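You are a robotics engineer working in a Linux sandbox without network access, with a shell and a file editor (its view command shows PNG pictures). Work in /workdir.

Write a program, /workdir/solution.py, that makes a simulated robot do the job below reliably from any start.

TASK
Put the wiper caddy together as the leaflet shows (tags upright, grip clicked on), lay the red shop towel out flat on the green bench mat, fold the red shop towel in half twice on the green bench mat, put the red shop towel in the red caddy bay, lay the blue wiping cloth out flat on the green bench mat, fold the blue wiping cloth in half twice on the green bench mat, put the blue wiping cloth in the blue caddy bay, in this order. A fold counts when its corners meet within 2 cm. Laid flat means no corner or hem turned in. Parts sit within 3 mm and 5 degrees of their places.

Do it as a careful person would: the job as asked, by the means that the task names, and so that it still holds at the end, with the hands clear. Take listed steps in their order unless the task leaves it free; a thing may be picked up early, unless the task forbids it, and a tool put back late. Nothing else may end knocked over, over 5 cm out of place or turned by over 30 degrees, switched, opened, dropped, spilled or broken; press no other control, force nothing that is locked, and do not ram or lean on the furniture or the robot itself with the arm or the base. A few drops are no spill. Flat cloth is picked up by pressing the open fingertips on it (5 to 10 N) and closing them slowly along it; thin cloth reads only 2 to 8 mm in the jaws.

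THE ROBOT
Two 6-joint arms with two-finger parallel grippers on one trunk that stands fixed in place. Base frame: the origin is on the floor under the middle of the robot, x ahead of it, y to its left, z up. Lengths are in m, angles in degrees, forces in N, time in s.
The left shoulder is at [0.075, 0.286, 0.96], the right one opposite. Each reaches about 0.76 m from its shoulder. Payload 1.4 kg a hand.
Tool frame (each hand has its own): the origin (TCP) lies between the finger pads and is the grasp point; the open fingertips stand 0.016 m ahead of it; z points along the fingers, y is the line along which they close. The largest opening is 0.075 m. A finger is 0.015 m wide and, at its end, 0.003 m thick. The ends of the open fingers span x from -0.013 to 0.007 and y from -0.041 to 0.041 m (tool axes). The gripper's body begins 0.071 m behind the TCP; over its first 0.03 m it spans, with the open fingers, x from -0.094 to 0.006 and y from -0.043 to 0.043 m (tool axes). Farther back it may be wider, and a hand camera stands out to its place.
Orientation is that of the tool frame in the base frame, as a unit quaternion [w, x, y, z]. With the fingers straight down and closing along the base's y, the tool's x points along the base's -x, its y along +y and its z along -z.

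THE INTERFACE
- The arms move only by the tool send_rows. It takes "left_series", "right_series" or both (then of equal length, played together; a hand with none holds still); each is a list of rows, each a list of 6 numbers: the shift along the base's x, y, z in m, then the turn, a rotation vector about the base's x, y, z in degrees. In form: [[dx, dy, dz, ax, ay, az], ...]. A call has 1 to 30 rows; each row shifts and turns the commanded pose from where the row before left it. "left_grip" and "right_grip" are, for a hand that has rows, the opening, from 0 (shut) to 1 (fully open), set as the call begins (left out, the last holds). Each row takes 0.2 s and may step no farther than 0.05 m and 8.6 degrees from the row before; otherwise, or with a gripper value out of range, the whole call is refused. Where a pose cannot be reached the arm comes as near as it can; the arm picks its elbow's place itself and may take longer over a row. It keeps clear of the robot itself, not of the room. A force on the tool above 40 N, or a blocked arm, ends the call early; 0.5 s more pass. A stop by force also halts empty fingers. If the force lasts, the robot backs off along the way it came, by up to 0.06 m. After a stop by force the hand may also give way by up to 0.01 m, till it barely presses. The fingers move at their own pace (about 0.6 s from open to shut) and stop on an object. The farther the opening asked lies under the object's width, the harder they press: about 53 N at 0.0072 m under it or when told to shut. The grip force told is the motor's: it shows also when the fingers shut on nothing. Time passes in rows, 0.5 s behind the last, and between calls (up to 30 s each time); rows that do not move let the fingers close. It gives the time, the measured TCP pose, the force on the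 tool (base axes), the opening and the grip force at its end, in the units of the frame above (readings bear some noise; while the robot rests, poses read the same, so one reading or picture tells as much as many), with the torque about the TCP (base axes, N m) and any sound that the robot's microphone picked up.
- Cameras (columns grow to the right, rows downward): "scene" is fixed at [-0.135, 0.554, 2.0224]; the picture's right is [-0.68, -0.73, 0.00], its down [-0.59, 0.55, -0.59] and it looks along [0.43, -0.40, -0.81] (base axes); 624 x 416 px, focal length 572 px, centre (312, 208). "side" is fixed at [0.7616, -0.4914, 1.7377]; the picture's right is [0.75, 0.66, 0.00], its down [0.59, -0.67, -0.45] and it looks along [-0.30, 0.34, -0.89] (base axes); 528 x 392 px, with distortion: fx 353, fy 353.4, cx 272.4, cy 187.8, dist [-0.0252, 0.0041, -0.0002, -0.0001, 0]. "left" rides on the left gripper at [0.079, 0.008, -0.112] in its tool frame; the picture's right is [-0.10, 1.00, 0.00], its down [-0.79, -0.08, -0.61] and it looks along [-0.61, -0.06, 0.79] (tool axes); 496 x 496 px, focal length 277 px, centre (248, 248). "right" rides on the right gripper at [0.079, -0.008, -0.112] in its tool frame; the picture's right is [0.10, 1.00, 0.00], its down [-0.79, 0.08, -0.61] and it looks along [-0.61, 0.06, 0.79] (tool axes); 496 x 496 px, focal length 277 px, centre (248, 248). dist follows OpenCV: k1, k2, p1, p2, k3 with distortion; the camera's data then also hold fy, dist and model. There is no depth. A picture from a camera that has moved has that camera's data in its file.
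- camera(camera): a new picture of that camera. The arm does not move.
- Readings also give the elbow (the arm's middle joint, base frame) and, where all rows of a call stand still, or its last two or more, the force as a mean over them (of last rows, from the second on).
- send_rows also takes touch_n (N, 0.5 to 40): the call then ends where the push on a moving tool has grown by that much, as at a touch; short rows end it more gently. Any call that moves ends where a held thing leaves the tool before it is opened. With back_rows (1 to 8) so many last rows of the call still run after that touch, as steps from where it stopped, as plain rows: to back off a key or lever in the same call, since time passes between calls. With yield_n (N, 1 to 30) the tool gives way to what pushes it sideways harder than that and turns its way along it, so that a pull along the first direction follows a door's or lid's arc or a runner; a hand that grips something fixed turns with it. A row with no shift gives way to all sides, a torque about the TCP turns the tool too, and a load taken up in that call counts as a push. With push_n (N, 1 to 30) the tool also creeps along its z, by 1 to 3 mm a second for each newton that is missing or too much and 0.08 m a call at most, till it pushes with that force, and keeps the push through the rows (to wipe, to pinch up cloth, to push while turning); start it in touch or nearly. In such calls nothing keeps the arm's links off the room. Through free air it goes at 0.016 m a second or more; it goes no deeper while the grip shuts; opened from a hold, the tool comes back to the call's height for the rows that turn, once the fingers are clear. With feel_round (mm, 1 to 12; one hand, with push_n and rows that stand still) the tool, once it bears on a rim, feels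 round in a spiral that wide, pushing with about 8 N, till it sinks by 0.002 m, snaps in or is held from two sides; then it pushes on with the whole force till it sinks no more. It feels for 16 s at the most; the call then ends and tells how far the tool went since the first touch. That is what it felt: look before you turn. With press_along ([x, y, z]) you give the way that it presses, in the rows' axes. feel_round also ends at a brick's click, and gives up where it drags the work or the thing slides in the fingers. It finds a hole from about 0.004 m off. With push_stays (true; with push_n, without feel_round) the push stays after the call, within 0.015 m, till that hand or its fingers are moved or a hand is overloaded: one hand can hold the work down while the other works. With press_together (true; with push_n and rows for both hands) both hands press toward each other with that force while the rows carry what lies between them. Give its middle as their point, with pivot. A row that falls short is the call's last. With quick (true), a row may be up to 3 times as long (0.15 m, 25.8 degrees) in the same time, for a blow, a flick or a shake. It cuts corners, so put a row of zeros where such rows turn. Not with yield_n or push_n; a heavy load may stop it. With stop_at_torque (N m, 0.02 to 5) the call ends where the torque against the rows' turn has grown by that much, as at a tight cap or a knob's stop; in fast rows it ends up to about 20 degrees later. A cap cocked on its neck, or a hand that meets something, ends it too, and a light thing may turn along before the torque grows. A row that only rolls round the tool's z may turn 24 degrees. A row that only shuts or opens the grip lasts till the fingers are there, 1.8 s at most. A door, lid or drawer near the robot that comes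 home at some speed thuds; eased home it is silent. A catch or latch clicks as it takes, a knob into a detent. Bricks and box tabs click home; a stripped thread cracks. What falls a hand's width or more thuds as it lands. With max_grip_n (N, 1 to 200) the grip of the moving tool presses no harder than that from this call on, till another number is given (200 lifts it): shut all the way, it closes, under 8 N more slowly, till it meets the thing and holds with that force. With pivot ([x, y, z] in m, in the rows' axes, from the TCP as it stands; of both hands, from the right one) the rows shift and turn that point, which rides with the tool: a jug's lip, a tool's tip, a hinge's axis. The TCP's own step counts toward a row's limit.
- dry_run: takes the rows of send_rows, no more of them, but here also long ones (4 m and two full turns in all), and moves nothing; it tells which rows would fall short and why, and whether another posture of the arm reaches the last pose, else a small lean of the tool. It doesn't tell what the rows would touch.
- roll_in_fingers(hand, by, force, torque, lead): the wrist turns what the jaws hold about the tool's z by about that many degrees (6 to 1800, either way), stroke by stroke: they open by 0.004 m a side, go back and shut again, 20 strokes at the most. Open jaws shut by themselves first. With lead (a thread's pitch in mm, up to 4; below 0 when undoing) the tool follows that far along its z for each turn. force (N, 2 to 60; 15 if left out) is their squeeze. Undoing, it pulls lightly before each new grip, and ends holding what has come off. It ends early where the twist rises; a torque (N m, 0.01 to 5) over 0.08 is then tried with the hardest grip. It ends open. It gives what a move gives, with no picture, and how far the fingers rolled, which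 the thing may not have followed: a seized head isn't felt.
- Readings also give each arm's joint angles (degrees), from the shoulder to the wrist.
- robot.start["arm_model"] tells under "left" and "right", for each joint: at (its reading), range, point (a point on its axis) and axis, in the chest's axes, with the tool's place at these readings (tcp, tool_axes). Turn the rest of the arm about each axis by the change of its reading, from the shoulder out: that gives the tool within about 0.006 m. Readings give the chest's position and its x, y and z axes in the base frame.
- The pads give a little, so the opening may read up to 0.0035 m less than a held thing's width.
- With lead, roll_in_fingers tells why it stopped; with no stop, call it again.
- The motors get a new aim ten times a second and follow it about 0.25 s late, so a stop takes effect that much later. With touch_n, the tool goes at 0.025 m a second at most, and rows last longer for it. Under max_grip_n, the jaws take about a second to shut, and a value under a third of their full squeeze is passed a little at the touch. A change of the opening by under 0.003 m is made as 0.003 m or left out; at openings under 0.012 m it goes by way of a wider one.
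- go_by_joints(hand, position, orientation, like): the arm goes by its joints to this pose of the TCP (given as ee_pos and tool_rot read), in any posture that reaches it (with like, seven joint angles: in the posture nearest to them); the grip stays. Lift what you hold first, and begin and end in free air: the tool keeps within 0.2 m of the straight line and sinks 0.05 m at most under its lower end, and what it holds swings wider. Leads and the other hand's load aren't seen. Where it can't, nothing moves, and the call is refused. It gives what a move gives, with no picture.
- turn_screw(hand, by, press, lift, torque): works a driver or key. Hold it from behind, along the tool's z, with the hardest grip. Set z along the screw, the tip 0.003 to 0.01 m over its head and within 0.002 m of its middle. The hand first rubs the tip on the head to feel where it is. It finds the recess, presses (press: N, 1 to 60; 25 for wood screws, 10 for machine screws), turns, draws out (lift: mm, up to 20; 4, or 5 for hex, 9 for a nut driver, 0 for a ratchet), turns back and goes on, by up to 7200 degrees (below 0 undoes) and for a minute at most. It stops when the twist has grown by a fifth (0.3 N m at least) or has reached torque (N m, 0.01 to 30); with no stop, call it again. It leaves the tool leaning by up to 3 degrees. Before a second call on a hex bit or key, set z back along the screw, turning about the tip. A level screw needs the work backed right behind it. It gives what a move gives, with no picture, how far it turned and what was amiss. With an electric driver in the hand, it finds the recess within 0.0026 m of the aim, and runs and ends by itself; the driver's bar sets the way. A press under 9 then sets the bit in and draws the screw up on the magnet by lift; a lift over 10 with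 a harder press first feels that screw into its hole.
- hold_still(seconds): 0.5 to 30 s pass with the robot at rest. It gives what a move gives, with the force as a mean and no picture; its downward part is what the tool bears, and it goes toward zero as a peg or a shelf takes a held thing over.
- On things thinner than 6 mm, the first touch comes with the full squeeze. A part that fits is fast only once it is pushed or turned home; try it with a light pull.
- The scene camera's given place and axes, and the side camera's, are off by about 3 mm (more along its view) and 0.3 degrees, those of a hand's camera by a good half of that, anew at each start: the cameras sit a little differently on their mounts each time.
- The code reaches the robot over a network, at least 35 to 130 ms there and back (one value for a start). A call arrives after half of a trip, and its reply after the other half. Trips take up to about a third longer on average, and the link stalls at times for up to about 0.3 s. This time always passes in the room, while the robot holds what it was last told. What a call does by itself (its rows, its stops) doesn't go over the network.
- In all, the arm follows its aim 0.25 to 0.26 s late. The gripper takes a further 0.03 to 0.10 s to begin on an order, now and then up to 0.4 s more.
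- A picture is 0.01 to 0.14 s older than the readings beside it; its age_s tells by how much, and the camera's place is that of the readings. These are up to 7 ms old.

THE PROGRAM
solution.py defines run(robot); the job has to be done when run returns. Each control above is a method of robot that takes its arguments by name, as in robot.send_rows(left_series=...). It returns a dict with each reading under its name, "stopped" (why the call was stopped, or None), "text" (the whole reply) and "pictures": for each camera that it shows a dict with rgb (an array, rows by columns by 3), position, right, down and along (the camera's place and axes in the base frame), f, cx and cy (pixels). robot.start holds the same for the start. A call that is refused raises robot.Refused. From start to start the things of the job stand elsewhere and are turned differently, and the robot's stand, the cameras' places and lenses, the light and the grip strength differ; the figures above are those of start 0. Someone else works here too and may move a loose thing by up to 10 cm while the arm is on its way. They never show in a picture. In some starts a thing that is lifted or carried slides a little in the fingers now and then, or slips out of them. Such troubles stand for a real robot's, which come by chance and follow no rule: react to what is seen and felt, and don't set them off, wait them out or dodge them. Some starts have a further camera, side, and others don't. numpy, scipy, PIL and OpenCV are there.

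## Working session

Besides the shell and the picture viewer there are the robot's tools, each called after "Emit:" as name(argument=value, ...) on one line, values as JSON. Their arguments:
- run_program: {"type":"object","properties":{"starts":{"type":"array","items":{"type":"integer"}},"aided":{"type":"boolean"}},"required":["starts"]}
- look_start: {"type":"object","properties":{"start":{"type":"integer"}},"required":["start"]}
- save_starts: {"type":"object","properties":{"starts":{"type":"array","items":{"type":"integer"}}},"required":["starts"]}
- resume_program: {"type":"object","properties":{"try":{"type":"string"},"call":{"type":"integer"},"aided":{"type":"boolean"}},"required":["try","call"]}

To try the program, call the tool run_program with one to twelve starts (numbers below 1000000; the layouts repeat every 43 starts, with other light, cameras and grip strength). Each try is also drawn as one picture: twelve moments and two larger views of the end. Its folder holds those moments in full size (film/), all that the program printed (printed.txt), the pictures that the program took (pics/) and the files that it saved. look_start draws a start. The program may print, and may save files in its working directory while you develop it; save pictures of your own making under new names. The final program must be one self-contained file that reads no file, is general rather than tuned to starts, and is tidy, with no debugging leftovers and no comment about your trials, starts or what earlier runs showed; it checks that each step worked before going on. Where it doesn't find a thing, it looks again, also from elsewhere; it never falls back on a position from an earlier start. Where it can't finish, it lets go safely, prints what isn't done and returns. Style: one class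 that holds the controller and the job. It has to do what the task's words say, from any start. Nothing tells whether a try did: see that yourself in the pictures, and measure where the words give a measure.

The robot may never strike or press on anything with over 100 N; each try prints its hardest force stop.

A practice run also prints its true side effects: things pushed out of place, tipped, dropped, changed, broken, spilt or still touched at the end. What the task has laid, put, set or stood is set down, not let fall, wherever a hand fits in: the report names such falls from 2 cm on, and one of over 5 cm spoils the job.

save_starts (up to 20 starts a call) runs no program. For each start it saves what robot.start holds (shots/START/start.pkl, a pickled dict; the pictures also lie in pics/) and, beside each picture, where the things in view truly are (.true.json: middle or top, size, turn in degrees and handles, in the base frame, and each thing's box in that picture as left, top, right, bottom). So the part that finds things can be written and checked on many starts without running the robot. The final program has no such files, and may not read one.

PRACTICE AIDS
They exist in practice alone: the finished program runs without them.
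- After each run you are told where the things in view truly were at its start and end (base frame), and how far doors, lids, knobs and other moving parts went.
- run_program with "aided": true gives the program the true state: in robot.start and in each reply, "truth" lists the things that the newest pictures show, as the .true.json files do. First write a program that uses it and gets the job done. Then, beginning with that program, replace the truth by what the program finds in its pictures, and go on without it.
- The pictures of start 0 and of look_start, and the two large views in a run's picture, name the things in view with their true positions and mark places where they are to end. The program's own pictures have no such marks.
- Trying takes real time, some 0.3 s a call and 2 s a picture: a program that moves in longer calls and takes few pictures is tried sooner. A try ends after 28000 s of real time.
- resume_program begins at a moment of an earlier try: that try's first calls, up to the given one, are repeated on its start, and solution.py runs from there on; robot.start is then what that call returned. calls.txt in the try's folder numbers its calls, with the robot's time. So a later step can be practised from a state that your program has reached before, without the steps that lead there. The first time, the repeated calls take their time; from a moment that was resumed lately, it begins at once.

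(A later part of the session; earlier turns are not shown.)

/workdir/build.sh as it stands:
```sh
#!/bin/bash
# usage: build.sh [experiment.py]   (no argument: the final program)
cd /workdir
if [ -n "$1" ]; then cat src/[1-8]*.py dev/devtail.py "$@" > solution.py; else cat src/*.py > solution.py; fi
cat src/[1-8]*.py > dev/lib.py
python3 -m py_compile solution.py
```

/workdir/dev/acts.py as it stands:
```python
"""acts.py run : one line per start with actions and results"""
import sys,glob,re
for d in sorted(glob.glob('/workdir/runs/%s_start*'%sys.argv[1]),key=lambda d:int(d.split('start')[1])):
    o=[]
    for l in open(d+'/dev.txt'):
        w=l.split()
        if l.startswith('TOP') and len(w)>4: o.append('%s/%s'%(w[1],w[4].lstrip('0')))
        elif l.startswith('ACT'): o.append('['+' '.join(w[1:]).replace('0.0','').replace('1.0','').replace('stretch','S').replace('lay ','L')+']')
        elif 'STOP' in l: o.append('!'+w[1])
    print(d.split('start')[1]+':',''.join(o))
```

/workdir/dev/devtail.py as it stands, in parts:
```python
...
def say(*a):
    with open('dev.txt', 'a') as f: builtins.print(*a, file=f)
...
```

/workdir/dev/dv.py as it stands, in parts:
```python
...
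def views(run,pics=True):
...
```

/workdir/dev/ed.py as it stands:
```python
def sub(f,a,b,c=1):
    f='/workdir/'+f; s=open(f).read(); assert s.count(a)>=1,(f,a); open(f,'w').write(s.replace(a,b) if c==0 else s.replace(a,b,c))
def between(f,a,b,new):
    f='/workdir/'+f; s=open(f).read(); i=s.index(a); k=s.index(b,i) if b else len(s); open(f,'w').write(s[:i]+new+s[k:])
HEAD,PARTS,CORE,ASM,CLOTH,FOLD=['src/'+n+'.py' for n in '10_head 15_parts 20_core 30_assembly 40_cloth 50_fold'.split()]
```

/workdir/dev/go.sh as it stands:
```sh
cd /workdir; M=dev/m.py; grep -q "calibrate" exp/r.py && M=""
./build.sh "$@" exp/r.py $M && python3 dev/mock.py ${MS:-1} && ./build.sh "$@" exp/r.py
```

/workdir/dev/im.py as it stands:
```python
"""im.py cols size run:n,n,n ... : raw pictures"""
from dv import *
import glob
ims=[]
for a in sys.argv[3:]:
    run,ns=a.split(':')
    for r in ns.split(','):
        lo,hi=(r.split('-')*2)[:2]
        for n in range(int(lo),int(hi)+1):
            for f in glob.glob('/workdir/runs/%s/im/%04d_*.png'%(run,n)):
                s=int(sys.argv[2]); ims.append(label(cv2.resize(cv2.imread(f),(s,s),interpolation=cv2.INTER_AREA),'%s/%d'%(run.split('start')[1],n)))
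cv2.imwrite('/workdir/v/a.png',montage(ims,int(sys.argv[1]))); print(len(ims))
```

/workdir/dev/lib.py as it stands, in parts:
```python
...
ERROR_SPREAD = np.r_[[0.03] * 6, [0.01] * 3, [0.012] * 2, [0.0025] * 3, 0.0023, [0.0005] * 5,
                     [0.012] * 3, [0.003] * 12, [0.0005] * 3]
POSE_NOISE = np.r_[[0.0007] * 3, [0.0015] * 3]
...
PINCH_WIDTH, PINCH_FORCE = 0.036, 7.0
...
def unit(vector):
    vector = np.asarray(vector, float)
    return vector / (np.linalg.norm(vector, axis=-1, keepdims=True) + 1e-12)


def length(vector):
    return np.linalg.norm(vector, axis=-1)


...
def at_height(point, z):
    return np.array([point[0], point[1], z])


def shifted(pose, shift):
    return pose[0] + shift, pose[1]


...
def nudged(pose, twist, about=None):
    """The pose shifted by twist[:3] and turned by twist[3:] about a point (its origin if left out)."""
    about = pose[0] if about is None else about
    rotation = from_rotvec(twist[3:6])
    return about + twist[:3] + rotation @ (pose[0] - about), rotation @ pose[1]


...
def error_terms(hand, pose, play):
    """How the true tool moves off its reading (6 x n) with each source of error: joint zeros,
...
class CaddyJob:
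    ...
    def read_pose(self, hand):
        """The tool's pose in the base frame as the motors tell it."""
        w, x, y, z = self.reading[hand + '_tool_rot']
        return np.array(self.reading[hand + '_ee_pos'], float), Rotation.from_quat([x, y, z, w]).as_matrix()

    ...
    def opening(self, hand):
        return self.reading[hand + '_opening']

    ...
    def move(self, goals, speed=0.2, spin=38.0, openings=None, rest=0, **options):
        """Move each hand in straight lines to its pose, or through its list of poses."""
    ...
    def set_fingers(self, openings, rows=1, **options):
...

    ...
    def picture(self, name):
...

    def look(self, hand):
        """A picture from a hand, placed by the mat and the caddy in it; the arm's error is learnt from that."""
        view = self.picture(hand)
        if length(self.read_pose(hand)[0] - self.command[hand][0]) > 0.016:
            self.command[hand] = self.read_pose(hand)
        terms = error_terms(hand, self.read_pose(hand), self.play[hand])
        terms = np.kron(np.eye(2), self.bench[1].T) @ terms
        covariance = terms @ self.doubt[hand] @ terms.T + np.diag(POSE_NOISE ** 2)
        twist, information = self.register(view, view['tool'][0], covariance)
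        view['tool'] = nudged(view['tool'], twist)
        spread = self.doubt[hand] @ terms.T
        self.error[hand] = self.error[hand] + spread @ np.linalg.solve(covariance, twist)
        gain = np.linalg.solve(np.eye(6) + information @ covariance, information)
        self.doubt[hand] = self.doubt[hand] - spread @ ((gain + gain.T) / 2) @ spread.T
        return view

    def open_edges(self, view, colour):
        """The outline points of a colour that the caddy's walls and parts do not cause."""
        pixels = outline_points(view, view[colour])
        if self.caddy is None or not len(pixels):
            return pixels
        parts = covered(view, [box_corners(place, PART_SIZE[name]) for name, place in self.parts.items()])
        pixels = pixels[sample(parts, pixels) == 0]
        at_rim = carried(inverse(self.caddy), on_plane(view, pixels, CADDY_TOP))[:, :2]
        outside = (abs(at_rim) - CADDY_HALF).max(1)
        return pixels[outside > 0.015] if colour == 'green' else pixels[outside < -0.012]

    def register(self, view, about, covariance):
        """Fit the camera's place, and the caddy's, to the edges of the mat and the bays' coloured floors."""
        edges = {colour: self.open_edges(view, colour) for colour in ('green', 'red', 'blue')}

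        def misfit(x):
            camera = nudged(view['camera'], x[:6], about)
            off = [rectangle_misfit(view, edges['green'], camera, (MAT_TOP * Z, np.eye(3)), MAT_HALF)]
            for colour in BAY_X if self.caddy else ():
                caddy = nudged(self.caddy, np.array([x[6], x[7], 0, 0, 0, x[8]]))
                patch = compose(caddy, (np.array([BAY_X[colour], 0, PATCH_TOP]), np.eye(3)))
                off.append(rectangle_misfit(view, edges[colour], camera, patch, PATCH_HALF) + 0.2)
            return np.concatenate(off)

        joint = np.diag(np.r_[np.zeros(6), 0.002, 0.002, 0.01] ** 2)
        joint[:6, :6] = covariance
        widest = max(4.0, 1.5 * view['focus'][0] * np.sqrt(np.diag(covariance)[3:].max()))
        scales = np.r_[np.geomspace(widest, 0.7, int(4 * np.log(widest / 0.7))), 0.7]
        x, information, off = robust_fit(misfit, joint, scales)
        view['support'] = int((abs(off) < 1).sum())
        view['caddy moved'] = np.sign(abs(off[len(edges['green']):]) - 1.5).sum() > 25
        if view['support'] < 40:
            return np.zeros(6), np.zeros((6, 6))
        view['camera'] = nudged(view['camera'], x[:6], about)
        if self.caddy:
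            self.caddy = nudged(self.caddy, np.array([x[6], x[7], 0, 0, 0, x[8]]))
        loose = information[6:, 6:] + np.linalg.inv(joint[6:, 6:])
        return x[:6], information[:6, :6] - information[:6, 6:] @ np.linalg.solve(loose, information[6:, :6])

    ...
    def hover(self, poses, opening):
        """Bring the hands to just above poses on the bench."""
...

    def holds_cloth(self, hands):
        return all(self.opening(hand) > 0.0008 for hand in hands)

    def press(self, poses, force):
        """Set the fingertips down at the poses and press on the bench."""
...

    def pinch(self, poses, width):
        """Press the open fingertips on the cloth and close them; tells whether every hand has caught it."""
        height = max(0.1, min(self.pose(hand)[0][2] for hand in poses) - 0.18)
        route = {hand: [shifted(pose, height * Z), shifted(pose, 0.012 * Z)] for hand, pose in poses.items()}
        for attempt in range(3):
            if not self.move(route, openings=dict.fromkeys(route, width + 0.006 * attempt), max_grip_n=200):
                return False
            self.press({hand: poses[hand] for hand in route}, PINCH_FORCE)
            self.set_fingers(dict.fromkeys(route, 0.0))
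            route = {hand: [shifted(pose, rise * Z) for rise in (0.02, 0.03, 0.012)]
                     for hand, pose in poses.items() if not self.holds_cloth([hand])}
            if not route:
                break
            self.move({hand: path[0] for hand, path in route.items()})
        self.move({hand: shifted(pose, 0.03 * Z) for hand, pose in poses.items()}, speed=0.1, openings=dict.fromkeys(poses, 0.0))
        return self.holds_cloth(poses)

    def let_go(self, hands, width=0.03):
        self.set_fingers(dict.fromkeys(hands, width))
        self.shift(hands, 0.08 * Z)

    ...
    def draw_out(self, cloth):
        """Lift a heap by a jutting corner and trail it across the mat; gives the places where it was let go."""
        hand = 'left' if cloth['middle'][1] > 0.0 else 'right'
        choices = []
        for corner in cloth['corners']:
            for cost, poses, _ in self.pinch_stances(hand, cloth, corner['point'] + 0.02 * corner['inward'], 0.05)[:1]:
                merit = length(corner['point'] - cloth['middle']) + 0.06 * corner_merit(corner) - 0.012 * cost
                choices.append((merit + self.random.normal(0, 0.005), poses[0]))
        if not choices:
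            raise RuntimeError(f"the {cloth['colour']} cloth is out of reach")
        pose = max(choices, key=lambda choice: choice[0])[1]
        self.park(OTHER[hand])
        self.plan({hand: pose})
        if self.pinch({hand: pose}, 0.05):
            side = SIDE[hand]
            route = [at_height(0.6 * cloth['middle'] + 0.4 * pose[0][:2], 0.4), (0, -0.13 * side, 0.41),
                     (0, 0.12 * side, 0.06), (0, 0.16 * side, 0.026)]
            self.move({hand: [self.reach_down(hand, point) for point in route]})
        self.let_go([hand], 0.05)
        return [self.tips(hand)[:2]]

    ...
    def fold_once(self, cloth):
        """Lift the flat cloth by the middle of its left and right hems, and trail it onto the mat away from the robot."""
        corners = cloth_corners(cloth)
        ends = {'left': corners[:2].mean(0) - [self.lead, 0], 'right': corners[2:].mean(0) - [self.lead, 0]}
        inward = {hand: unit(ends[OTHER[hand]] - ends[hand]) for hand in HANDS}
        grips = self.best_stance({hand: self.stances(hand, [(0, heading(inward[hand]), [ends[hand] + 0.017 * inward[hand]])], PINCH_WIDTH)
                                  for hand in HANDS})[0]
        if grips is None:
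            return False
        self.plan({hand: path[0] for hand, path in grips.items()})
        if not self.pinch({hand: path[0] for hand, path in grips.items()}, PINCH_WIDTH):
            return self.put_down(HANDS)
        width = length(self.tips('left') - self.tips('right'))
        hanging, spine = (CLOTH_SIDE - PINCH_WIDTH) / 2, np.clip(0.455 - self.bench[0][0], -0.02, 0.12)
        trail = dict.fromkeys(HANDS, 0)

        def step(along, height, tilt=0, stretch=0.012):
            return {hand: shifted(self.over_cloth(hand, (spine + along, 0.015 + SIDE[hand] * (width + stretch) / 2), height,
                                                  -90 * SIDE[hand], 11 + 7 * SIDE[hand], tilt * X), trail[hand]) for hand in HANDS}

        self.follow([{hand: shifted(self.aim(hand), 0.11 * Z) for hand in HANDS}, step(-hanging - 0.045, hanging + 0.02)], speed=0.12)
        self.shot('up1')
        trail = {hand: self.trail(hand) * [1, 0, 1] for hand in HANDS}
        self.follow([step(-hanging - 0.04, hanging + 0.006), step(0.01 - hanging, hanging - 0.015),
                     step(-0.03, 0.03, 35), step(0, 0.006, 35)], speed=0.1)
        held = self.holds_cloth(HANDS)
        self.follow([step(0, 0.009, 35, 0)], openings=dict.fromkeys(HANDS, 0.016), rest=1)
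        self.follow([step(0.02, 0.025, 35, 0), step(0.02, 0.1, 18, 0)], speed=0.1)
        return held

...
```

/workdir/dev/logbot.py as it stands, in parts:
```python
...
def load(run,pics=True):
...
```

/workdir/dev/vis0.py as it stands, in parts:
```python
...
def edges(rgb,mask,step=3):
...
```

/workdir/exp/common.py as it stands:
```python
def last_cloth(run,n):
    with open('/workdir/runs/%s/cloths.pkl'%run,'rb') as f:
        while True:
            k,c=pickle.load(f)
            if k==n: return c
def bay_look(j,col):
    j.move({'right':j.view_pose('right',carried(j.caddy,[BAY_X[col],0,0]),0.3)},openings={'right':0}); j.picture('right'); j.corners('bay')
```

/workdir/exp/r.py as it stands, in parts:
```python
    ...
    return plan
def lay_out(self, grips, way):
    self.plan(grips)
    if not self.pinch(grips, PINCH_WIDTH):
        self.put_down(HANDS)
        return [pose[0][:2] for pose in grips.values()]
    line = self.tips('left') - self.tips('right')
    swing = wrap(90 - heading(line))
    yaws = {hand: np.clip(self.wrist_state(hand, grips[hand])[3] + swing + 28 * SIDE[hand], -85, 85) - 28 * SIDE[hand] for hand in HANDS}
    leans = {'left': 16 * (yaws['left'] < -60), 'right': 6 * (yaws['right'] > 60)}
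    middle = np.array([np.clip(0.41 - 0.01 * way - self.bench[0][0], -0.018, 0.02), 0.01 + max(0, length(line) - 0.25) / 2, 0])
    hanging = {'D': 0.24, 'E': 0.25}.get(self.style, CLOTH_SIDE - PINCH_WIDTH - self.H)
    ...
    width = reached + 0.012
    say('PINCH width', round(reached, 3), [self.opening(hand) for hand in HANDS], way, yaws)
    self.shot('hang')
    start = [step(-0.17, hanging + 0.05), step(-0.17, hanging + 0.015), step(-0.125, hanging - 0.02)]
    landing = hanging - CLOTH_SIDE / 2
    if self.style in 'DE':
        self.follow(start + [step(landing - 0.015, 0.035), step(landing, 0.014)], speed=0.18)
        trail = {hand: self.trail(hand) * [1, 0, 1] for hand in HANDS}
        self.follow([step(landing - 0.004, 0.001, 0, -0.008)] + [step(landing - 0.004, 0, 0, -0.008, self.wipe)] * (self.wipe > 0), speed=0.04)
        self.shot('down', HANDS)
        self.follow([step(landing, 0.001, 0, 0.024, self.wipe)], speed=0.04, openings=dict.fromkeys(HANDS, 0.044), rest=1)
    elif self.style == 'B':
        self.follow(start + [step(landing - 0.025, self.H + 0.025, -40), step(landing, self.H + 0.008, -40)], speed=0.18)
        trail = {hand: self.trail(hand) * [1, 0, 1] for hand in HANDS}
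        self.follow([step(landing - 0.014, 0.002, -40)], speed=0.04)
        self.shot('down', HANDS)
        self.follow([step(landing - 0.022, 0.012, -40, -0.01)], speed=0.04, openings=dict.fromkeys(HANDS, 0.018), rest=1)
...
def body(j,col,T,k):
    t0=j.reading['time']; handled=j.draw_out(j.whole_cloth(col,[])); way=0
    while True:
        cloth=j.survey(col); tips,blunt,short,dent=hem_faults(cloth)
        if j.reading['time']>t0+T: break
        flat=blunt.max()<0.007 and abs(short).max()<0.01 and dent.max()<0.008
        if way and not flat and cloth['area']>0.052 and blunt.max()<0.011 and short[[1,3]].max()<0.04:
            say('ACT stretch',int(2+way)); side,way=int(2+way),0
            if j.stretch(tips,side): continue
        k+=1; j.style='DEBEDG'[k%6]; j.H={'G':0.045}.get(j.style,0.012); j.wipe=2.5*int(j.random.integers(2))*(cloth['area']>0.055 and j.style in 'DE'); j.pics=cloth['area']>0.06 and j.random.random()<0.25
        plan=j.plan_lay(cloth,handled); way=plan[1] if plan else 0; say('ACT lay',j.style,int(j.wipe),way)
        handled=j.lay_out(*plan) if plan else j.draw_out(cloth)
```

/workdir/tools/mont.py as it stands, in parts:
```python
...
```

View /workdir/v/a.png

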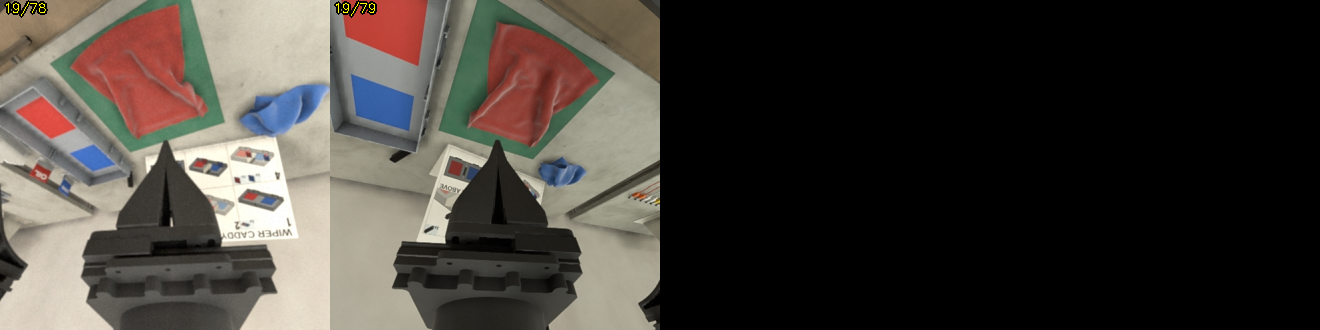

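```bash
cd /workdir/dev; python3 - <<'E'
from logbot import load
L=load('../runs/043_start19',False)
for e in L:
    if e[0] in (62,77,78,79): print(e[0],e[3].get('time'),[(k,p['position'],p['along'],p.get('age_s')) for k,p in e[3]['pictures'].items()],e[3].get('left_ee_pos'),e[3].get('left_tool_rot'),e[3]['text'][:100].replace('\n','|'))
E
```

```text
62 None [('left', array([0.204 , 0.1734, 1.1607]), array([ 0.6726, -0.4051, -0.6192]), 0.034)] None None taken
77 148.9 [] [0.2965, 0.1168, 1.0735] [0.113, 0.193, 0.973, -0.059] time: 148.9|left_ee_pos: [0.2965, 0.1168, 1.0735]|left_tool_rot: [0.113, 0.193, 0.973, -0.059]|left_
78 None [('left', array([0.2051, 0.1706, 1.1603]), array([ 0.6771, -0.4   , -0.6177]), 0.016)] None None taken
79 None [('right', array([ 0.2093, -0.182 ,  1.1545]), array([ 0.6706,  0.3959, -0.6273]), 0.044)] None None taken
```

```bash
cd /workdir/dev; python3 im.py 4 330 043_start19:62,78; python3 - <<'E'
from dv import *
V=views('043_start19',False)
for n in (62,78): print(V[n]['camera'][0],V[n]['camera'][1][:,2],V[n]['tool'][0],V[n].get('support'))
E
```

```text
2
[-0.2181  0.1754  0.4269] [ 0.6553 -0.3433 -0.6728] [-0.1311  0.1302  0.3315] 256
[-0.2166  0.1731  0.4258] [ 0.6603 -0.3354 -0.6719] [-0.129   0.1289  0.3305] 2
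```

View /workdir/v/a.png

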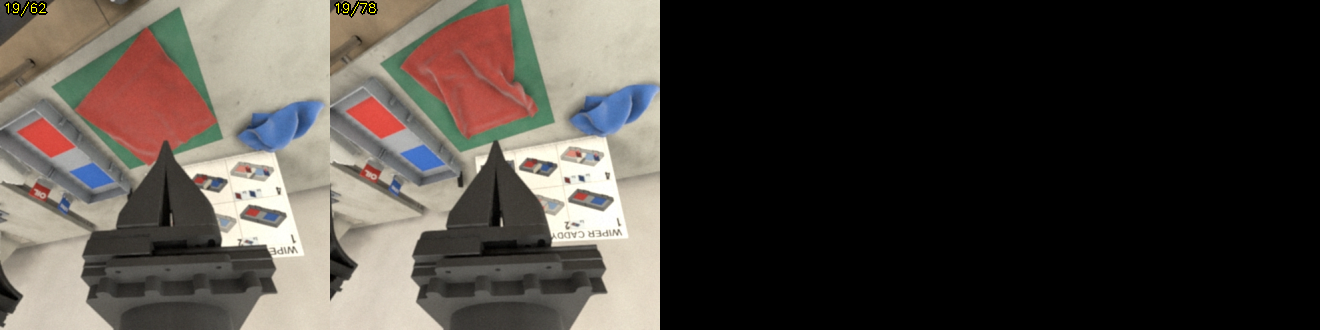

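```bash
cd /workdir; grep -h "^6[6-9] \|^7[0-3] \|^8[0-9] " runs/043_start19/dev.txt | cut -c1-175; grep -c " look .*support [0-9] \| look .*support [1-3][0-9] " runs/0{22,42}_*/dev.txt | tr '\n' ' '; grep " look .*support [0-9] \| look .*support [1-3][0-9] " runs/042_*/dev.txt | cut -c1-80 | head
```

```text
66 pinch 16r 4s t=126 | l [94.2, 131.4, 37.0] e[2.1, -0.9, 5.4] F[-0.2, 0.1, 1.1] op 35.8/0 | r [145.7, -68.5, 38.0] e[1.7, -0.1, 4.4] F[-0.1, -0.4, 0.7] op 35.8/0 {'max_grip_
67 press 10r 8s t=129 | l [91.7, 132.6, 20.5] e[11.1, -7.5, 30.1] F[0.7, -1.4, 10.0] op 35.8/0 | r [143.0, -67.7, 23.4] e[24.3, 9.1, 40.9] F[-4.1, -2.0, 8.5] op 35.8/0  
68 pinch 1r 7s t=131 | l [92.0, 131.4, 20.4] e[11.1, -8.5, 29.8] F[-0.6, 0.0, 7.7] op 2.2/51 | r [143.8, -65.4, 23.8] e[25.0, 11.3, 41.3] F[-0.7, 0.1, 8.7] op 2.2/45  
69 pinch 4r 5s t=133 | l [90.6, 130.9, 48.3] e[-1.9, -1.8, -1.7] F[-2.4, 1.5, 0.0] op 2.2/51 | r [141.2, -63.9, 49.2] e[-1.6, 2.4, -2.3] F[0.1, 0.1, 0.4] op 2.2/45  
70 follow 10r 9s t=136 | l [-98.2, 96.1, 329.4] e[1.7, -1.4, -0.2] F[1.1, -1.4, 1.4] op 2.2/51 | r [-99.2, -79.8, 327.9] e[2.1, -2.1, -1.5] F[1.7, 1.5, 1.2] op 2.2/44  
71 follow 1r 3s t=136 | l [-100.6, 105.9, 329.0] e[1.4, -2.8, -0.9] F[0.6, -0.6, 0.5] op 2.2/51 | r [-104.6, -88.5, 330.3] e[-0.4, 0.3, -0.7] F[-2.0, 0.1, -0.9] op 2.2/44  
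72 follow 1r 3s t=137 | l [-101.7, 112.8, 329.5] e[-0.2, -8.9, -0.3] F[-2.1, -1.9, -0.8] op 2.2/51 | r [-100.3, -94.3, 332.6] e[2.5, 7.8, 1.4] F[-1.5, 1.4, -2.7] op 2.2/45  
73 follow 17r 15s t=142 | l [99.2, 105.6, 44.9] e[3.9, -12.0, 11.2] F[-3.0, -0.5, 1.3] op 2.2/52 | r [95.1, -91.2, 39.3] e[1.6, 6.9, 4.0] F[4.0, 1.8, -0.2] op 2.2/44  
80 pinch 21r 6s t=156 | l [-123.0, -44.4, 36.5] e[1.4, -0.5, 3.2] F[-0.7, 0.4, 0.2] op 35.8/0 | r [32.0, -39.4, 39.4] e[0.2, -0.2, 5.3] F[-4.0, -2.0, 0.7] op 35.8/0 {'max_grip
81 press 8r 6s t=158 | l [-124.8, -44.1, 21.1] e[11.2, -20.3, 24.2] F[0.9, 0.3, 8.3] op 35.8/0 | r [33.6, -40.8, 23.4] e[3.9, 9.7, 32.7] F[0.7, -1.0, 10.1] op 35.8/0  
82 pinch 1r 14s t=164 | l [-128.7, -40.0, 21.0] e[7.2, -16.1, 23.6] F[0.4, 0.0, 9.9] op 0.0/16 | r [34.3, -40.3, 23.3] e[4.4, 10.4, 32.6] F[0.2, 0.2, 7.6] op 2.2/12  
83 pinch 2r 4s t=166 | l [-125.8, -42.5, 38.0] e[-1.5, 1.6, -3.7] F[-0.5, 0.6, -0.2] op 0.0/16  STOP stopped in row 2 (left hand): the held thing left the tool; the commanded 
84 pinch 3r 3s t=167 | l [-125.0, -43.5, 35.4] e[-0.5, 0.2, 2.2] F[0.1, 0.6, -0.3] op 42.2/0 {'max_grip_n': 200} 
85 press 7r 5s t=169 | l [-123.5, -44.8, 21.3] e[10.7, -20.2, 23.5] F[0.0, -0.8, 8.6] op 42.2/0  
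86 pinch 1r 14s t=175 | l [-124.9, -42.6, 21.0] e[9.4, -17.8, 22.9] F[-0.2, 0.5, 8.2] op 2.9/8  
87 pinch 4r 5s t=176 | l [-121.3, -44.5, 50.0] e[3.0, -0.4, -1.3] F[-0.3, 1.5, 0.5] op 2.6/6 | r [30.4, -32.5, 80.2] e[-2.5, 9.0, 28.5] F[-2.6, -1.4, -0.5] op 2.2/11  
88 follow 11r 9s t=179 | l [88.5, 73.6, 330.9] e[19.6, -9.5, 12.2] F[-3.8, 0.2, -2.9] op 2.6/5 | r [65.5, -49.0, 339.7] e[1.3, 9.9, 21.1] F[-1.3, -0.2, -1.5] op 2.2/11  STOP N
89 follow 2r 3s t=180 | l [50.8, 91.9, 313.0] e[2.4, -4.8, 3.2] F[3.3, -3.2, 0.9] op 2.6/5 | r [65.4, -66.5, 319.7] e[-0.0, 5.9, 0.9] F[3.4, 2.1, 1.3] op 2.2/12  
runs/022_start0/dev.txt:9 runs/022_start1/dev.txt:14 runs/022_start11/dev.txt:5 runs/022_start19/dev.txt:8 runs/022_start2/dev.txt:3 runs/022_start25/dev.txt:7 runs/022_start3/dev.txt:4 runs/022_start5/dev.txt:4 runs/042_start0/dev.txt:0 runs/042_start1/dev.txt:0 runs/042_start16/dev.txt:0 runs/042_start17/dev.txt:1 runs/042_start18/dev.txt:0 runs/042_start2/dev.txt:0 runs/042_start21/dev.txt:0 runs/042_start25/dev.txt:0 runs/042_start27/dev.txt:0 runs/042_start28/dev.txt:0 runs/042_start3/dev.txt:1 runs/042_start8/dev.txt:0 runs/042_start17/dev.txt:30 look left support 30 innov [ 0.4  0.1 -0.2] [-0.03 -
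runs/042_start3/dev.txt:30 look left support 10 innov [ 0.1 -0.1  0. ] [-0.09 -0
```

```bash
cd /workdir/dev; python3 - <<'E'
from ed import *
between(CORE,'    def look(self, hand):','    def open_edges','''    def look(self, hand):
        """A picture from a hand, placed by the mat and the caddy in it; the arm's error is learnt from that.
        A picture that shows the mat far from where it is expected is taken again, at last with that error in doubt."""
        if length(self.read_pose(hand)[0] - self.command[hand][0]) > 0.016:
            self.command[hand] = self.read_pose(hand)
        terms = np.kron(np.eye(2), self.bench[1].T) @ error_terms(hand, self.read_pose(hand), self.play[hand])
        for doubt in (self.doubt[hand], self.doubt[hand], self.doubt[hand] + np.diag(ERROR_SPREAD ** 2)):
            view = self.picture(hand)
            covariance = terms @ doubt @ terms.T + np.diag(POSE_NOISE ** 2)
            twist, information = self.register(view, view['tool'][0], covariance)
            if not view['astray']:
                view['tool'] = nudged(view['tool'], twist)
                spread = doubt @ terms.T
                gain = np.linalg.solve(np.eye(6) + information @ covariance, information)
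                self.error[hand] = self.error[hand] + spread @ np.linalg.solve(covariance, twist)
                self.doubt[hand] = doubt - spread @ ((gain + gain.T) / 2) @ spread.T
                break
            say('ASTRAY')
        return view

''')
sub(CORE,"        view['caddy moved'] =","        view['astray'] = view['support'] < 40 and len(edges['green']) > 100\n        view['caddy moved'] =")
between(CLOTH,'    def pinch(self, poses, width):','    def let_go','''    def pinch(self, cloth, poses, width=PINCH_WIDTH):
        """Press the open fingertips on the cloth and close them, after a miss again farther in;
        tells whether every hand has caught it."""
        poses, empty = dict(poses), list(poses)
        if not self.hover(poses, width):
            return False
        for attempt in range(3):
            self.press({hand: poses[hand] for hand in empty}, PINCH_FORCE)
            self.set_fingers(dict.fromkeys(empty, 0.0))
            empty = [hand for hand in poses if not self.holds_cloth([hand])]
            if not empty or attempt == 2:
                break
            self.move({hand: shifted(poses[hand], 0.02 * Z) for hand in empty}, openings=dict.fromkeys(empty, 0.015))
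            for hand in empty:
                poses[hand] = shifted(poses[hand], 0.006 * unit(at_height(cloth['middle'] - poses[hand][0][:2], 0)))
            self.move({hand: [shifted(poses[hand], rise * Z) for rise in (0.03, 0.014)] for hand in empty},
                      openings=dict.fromkeys(empty, width + 0.004 * attempt))
        self.move({hand: shifted(pose, 0.03 * Z) for hand, pose in poses.items()}, speed=0.1, openings=dict.fromkeys(poses, 0.0))
        return self.holds_cloth(poses)

''')
sub(CLOTH,"return all(self.opening(hand) > 0.0008 for hand in hands)","return all(0.0008 < self.opening(hand) < 0.025 for hand in hands)")
sub(FOLD,"self.pinch({hand: pose}, 0.05)","self.pinch(cloth, {hand: pose}, 0.05)")
sub(FOLD,"self.pinch({hand: path[0] for hand, path in grips.items()}, PINCH_WIDTH)","self.pinch(cloth, {hand: path[0] for hand, path in grips.items()})")
R='exp/r.py'
sub(R,"* (self.wipe > 0)","* int(self.wipe > 0)")
sub(R,"def lay_out(self, grips, way):","def lay_out(self, cloth, grips, way):")
sub(R,"self.pinch(grips, PINCH_WIDTH)","self.pinch(cloth, grips)")
sub(R,"j.lay_out(*plan)","j.lay_out(cloth,*plan)")
sub(R,"j.style='DEBEDG'[k%6]; j.H={'G':0.045}.get(j.style,0.012)","j.style='DBEGDBG'[k%7] if cloth['area']>0.055 else 'BD'[k%2]; j.H={'G':0.04}.get(j.style,0.012)")
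open('/workdir/dev/guard.py','w').write('''
_run = run
def run(robot):
    try: _run(robot)
    except Exception:
        say('CRASH', traceback.format_exc())
        if 'mock' in os.getcwd(): raise
''')
sub('dev/go.sh','&& ./build.sh "$@" exp/r.py','&& ./build.sh "$@" exp/r.py dev/guard.py')
sub('dev/acts.py',"        elif 'STOP' in l","        elif w and w[0] in ('CRASH','ASTRAY'): o.append(w[0])\n        elif 'STOP' in l")
E
cd ..; bash dev/go.sh exp/common.py
```

```text
ok sim 452 real 72
```

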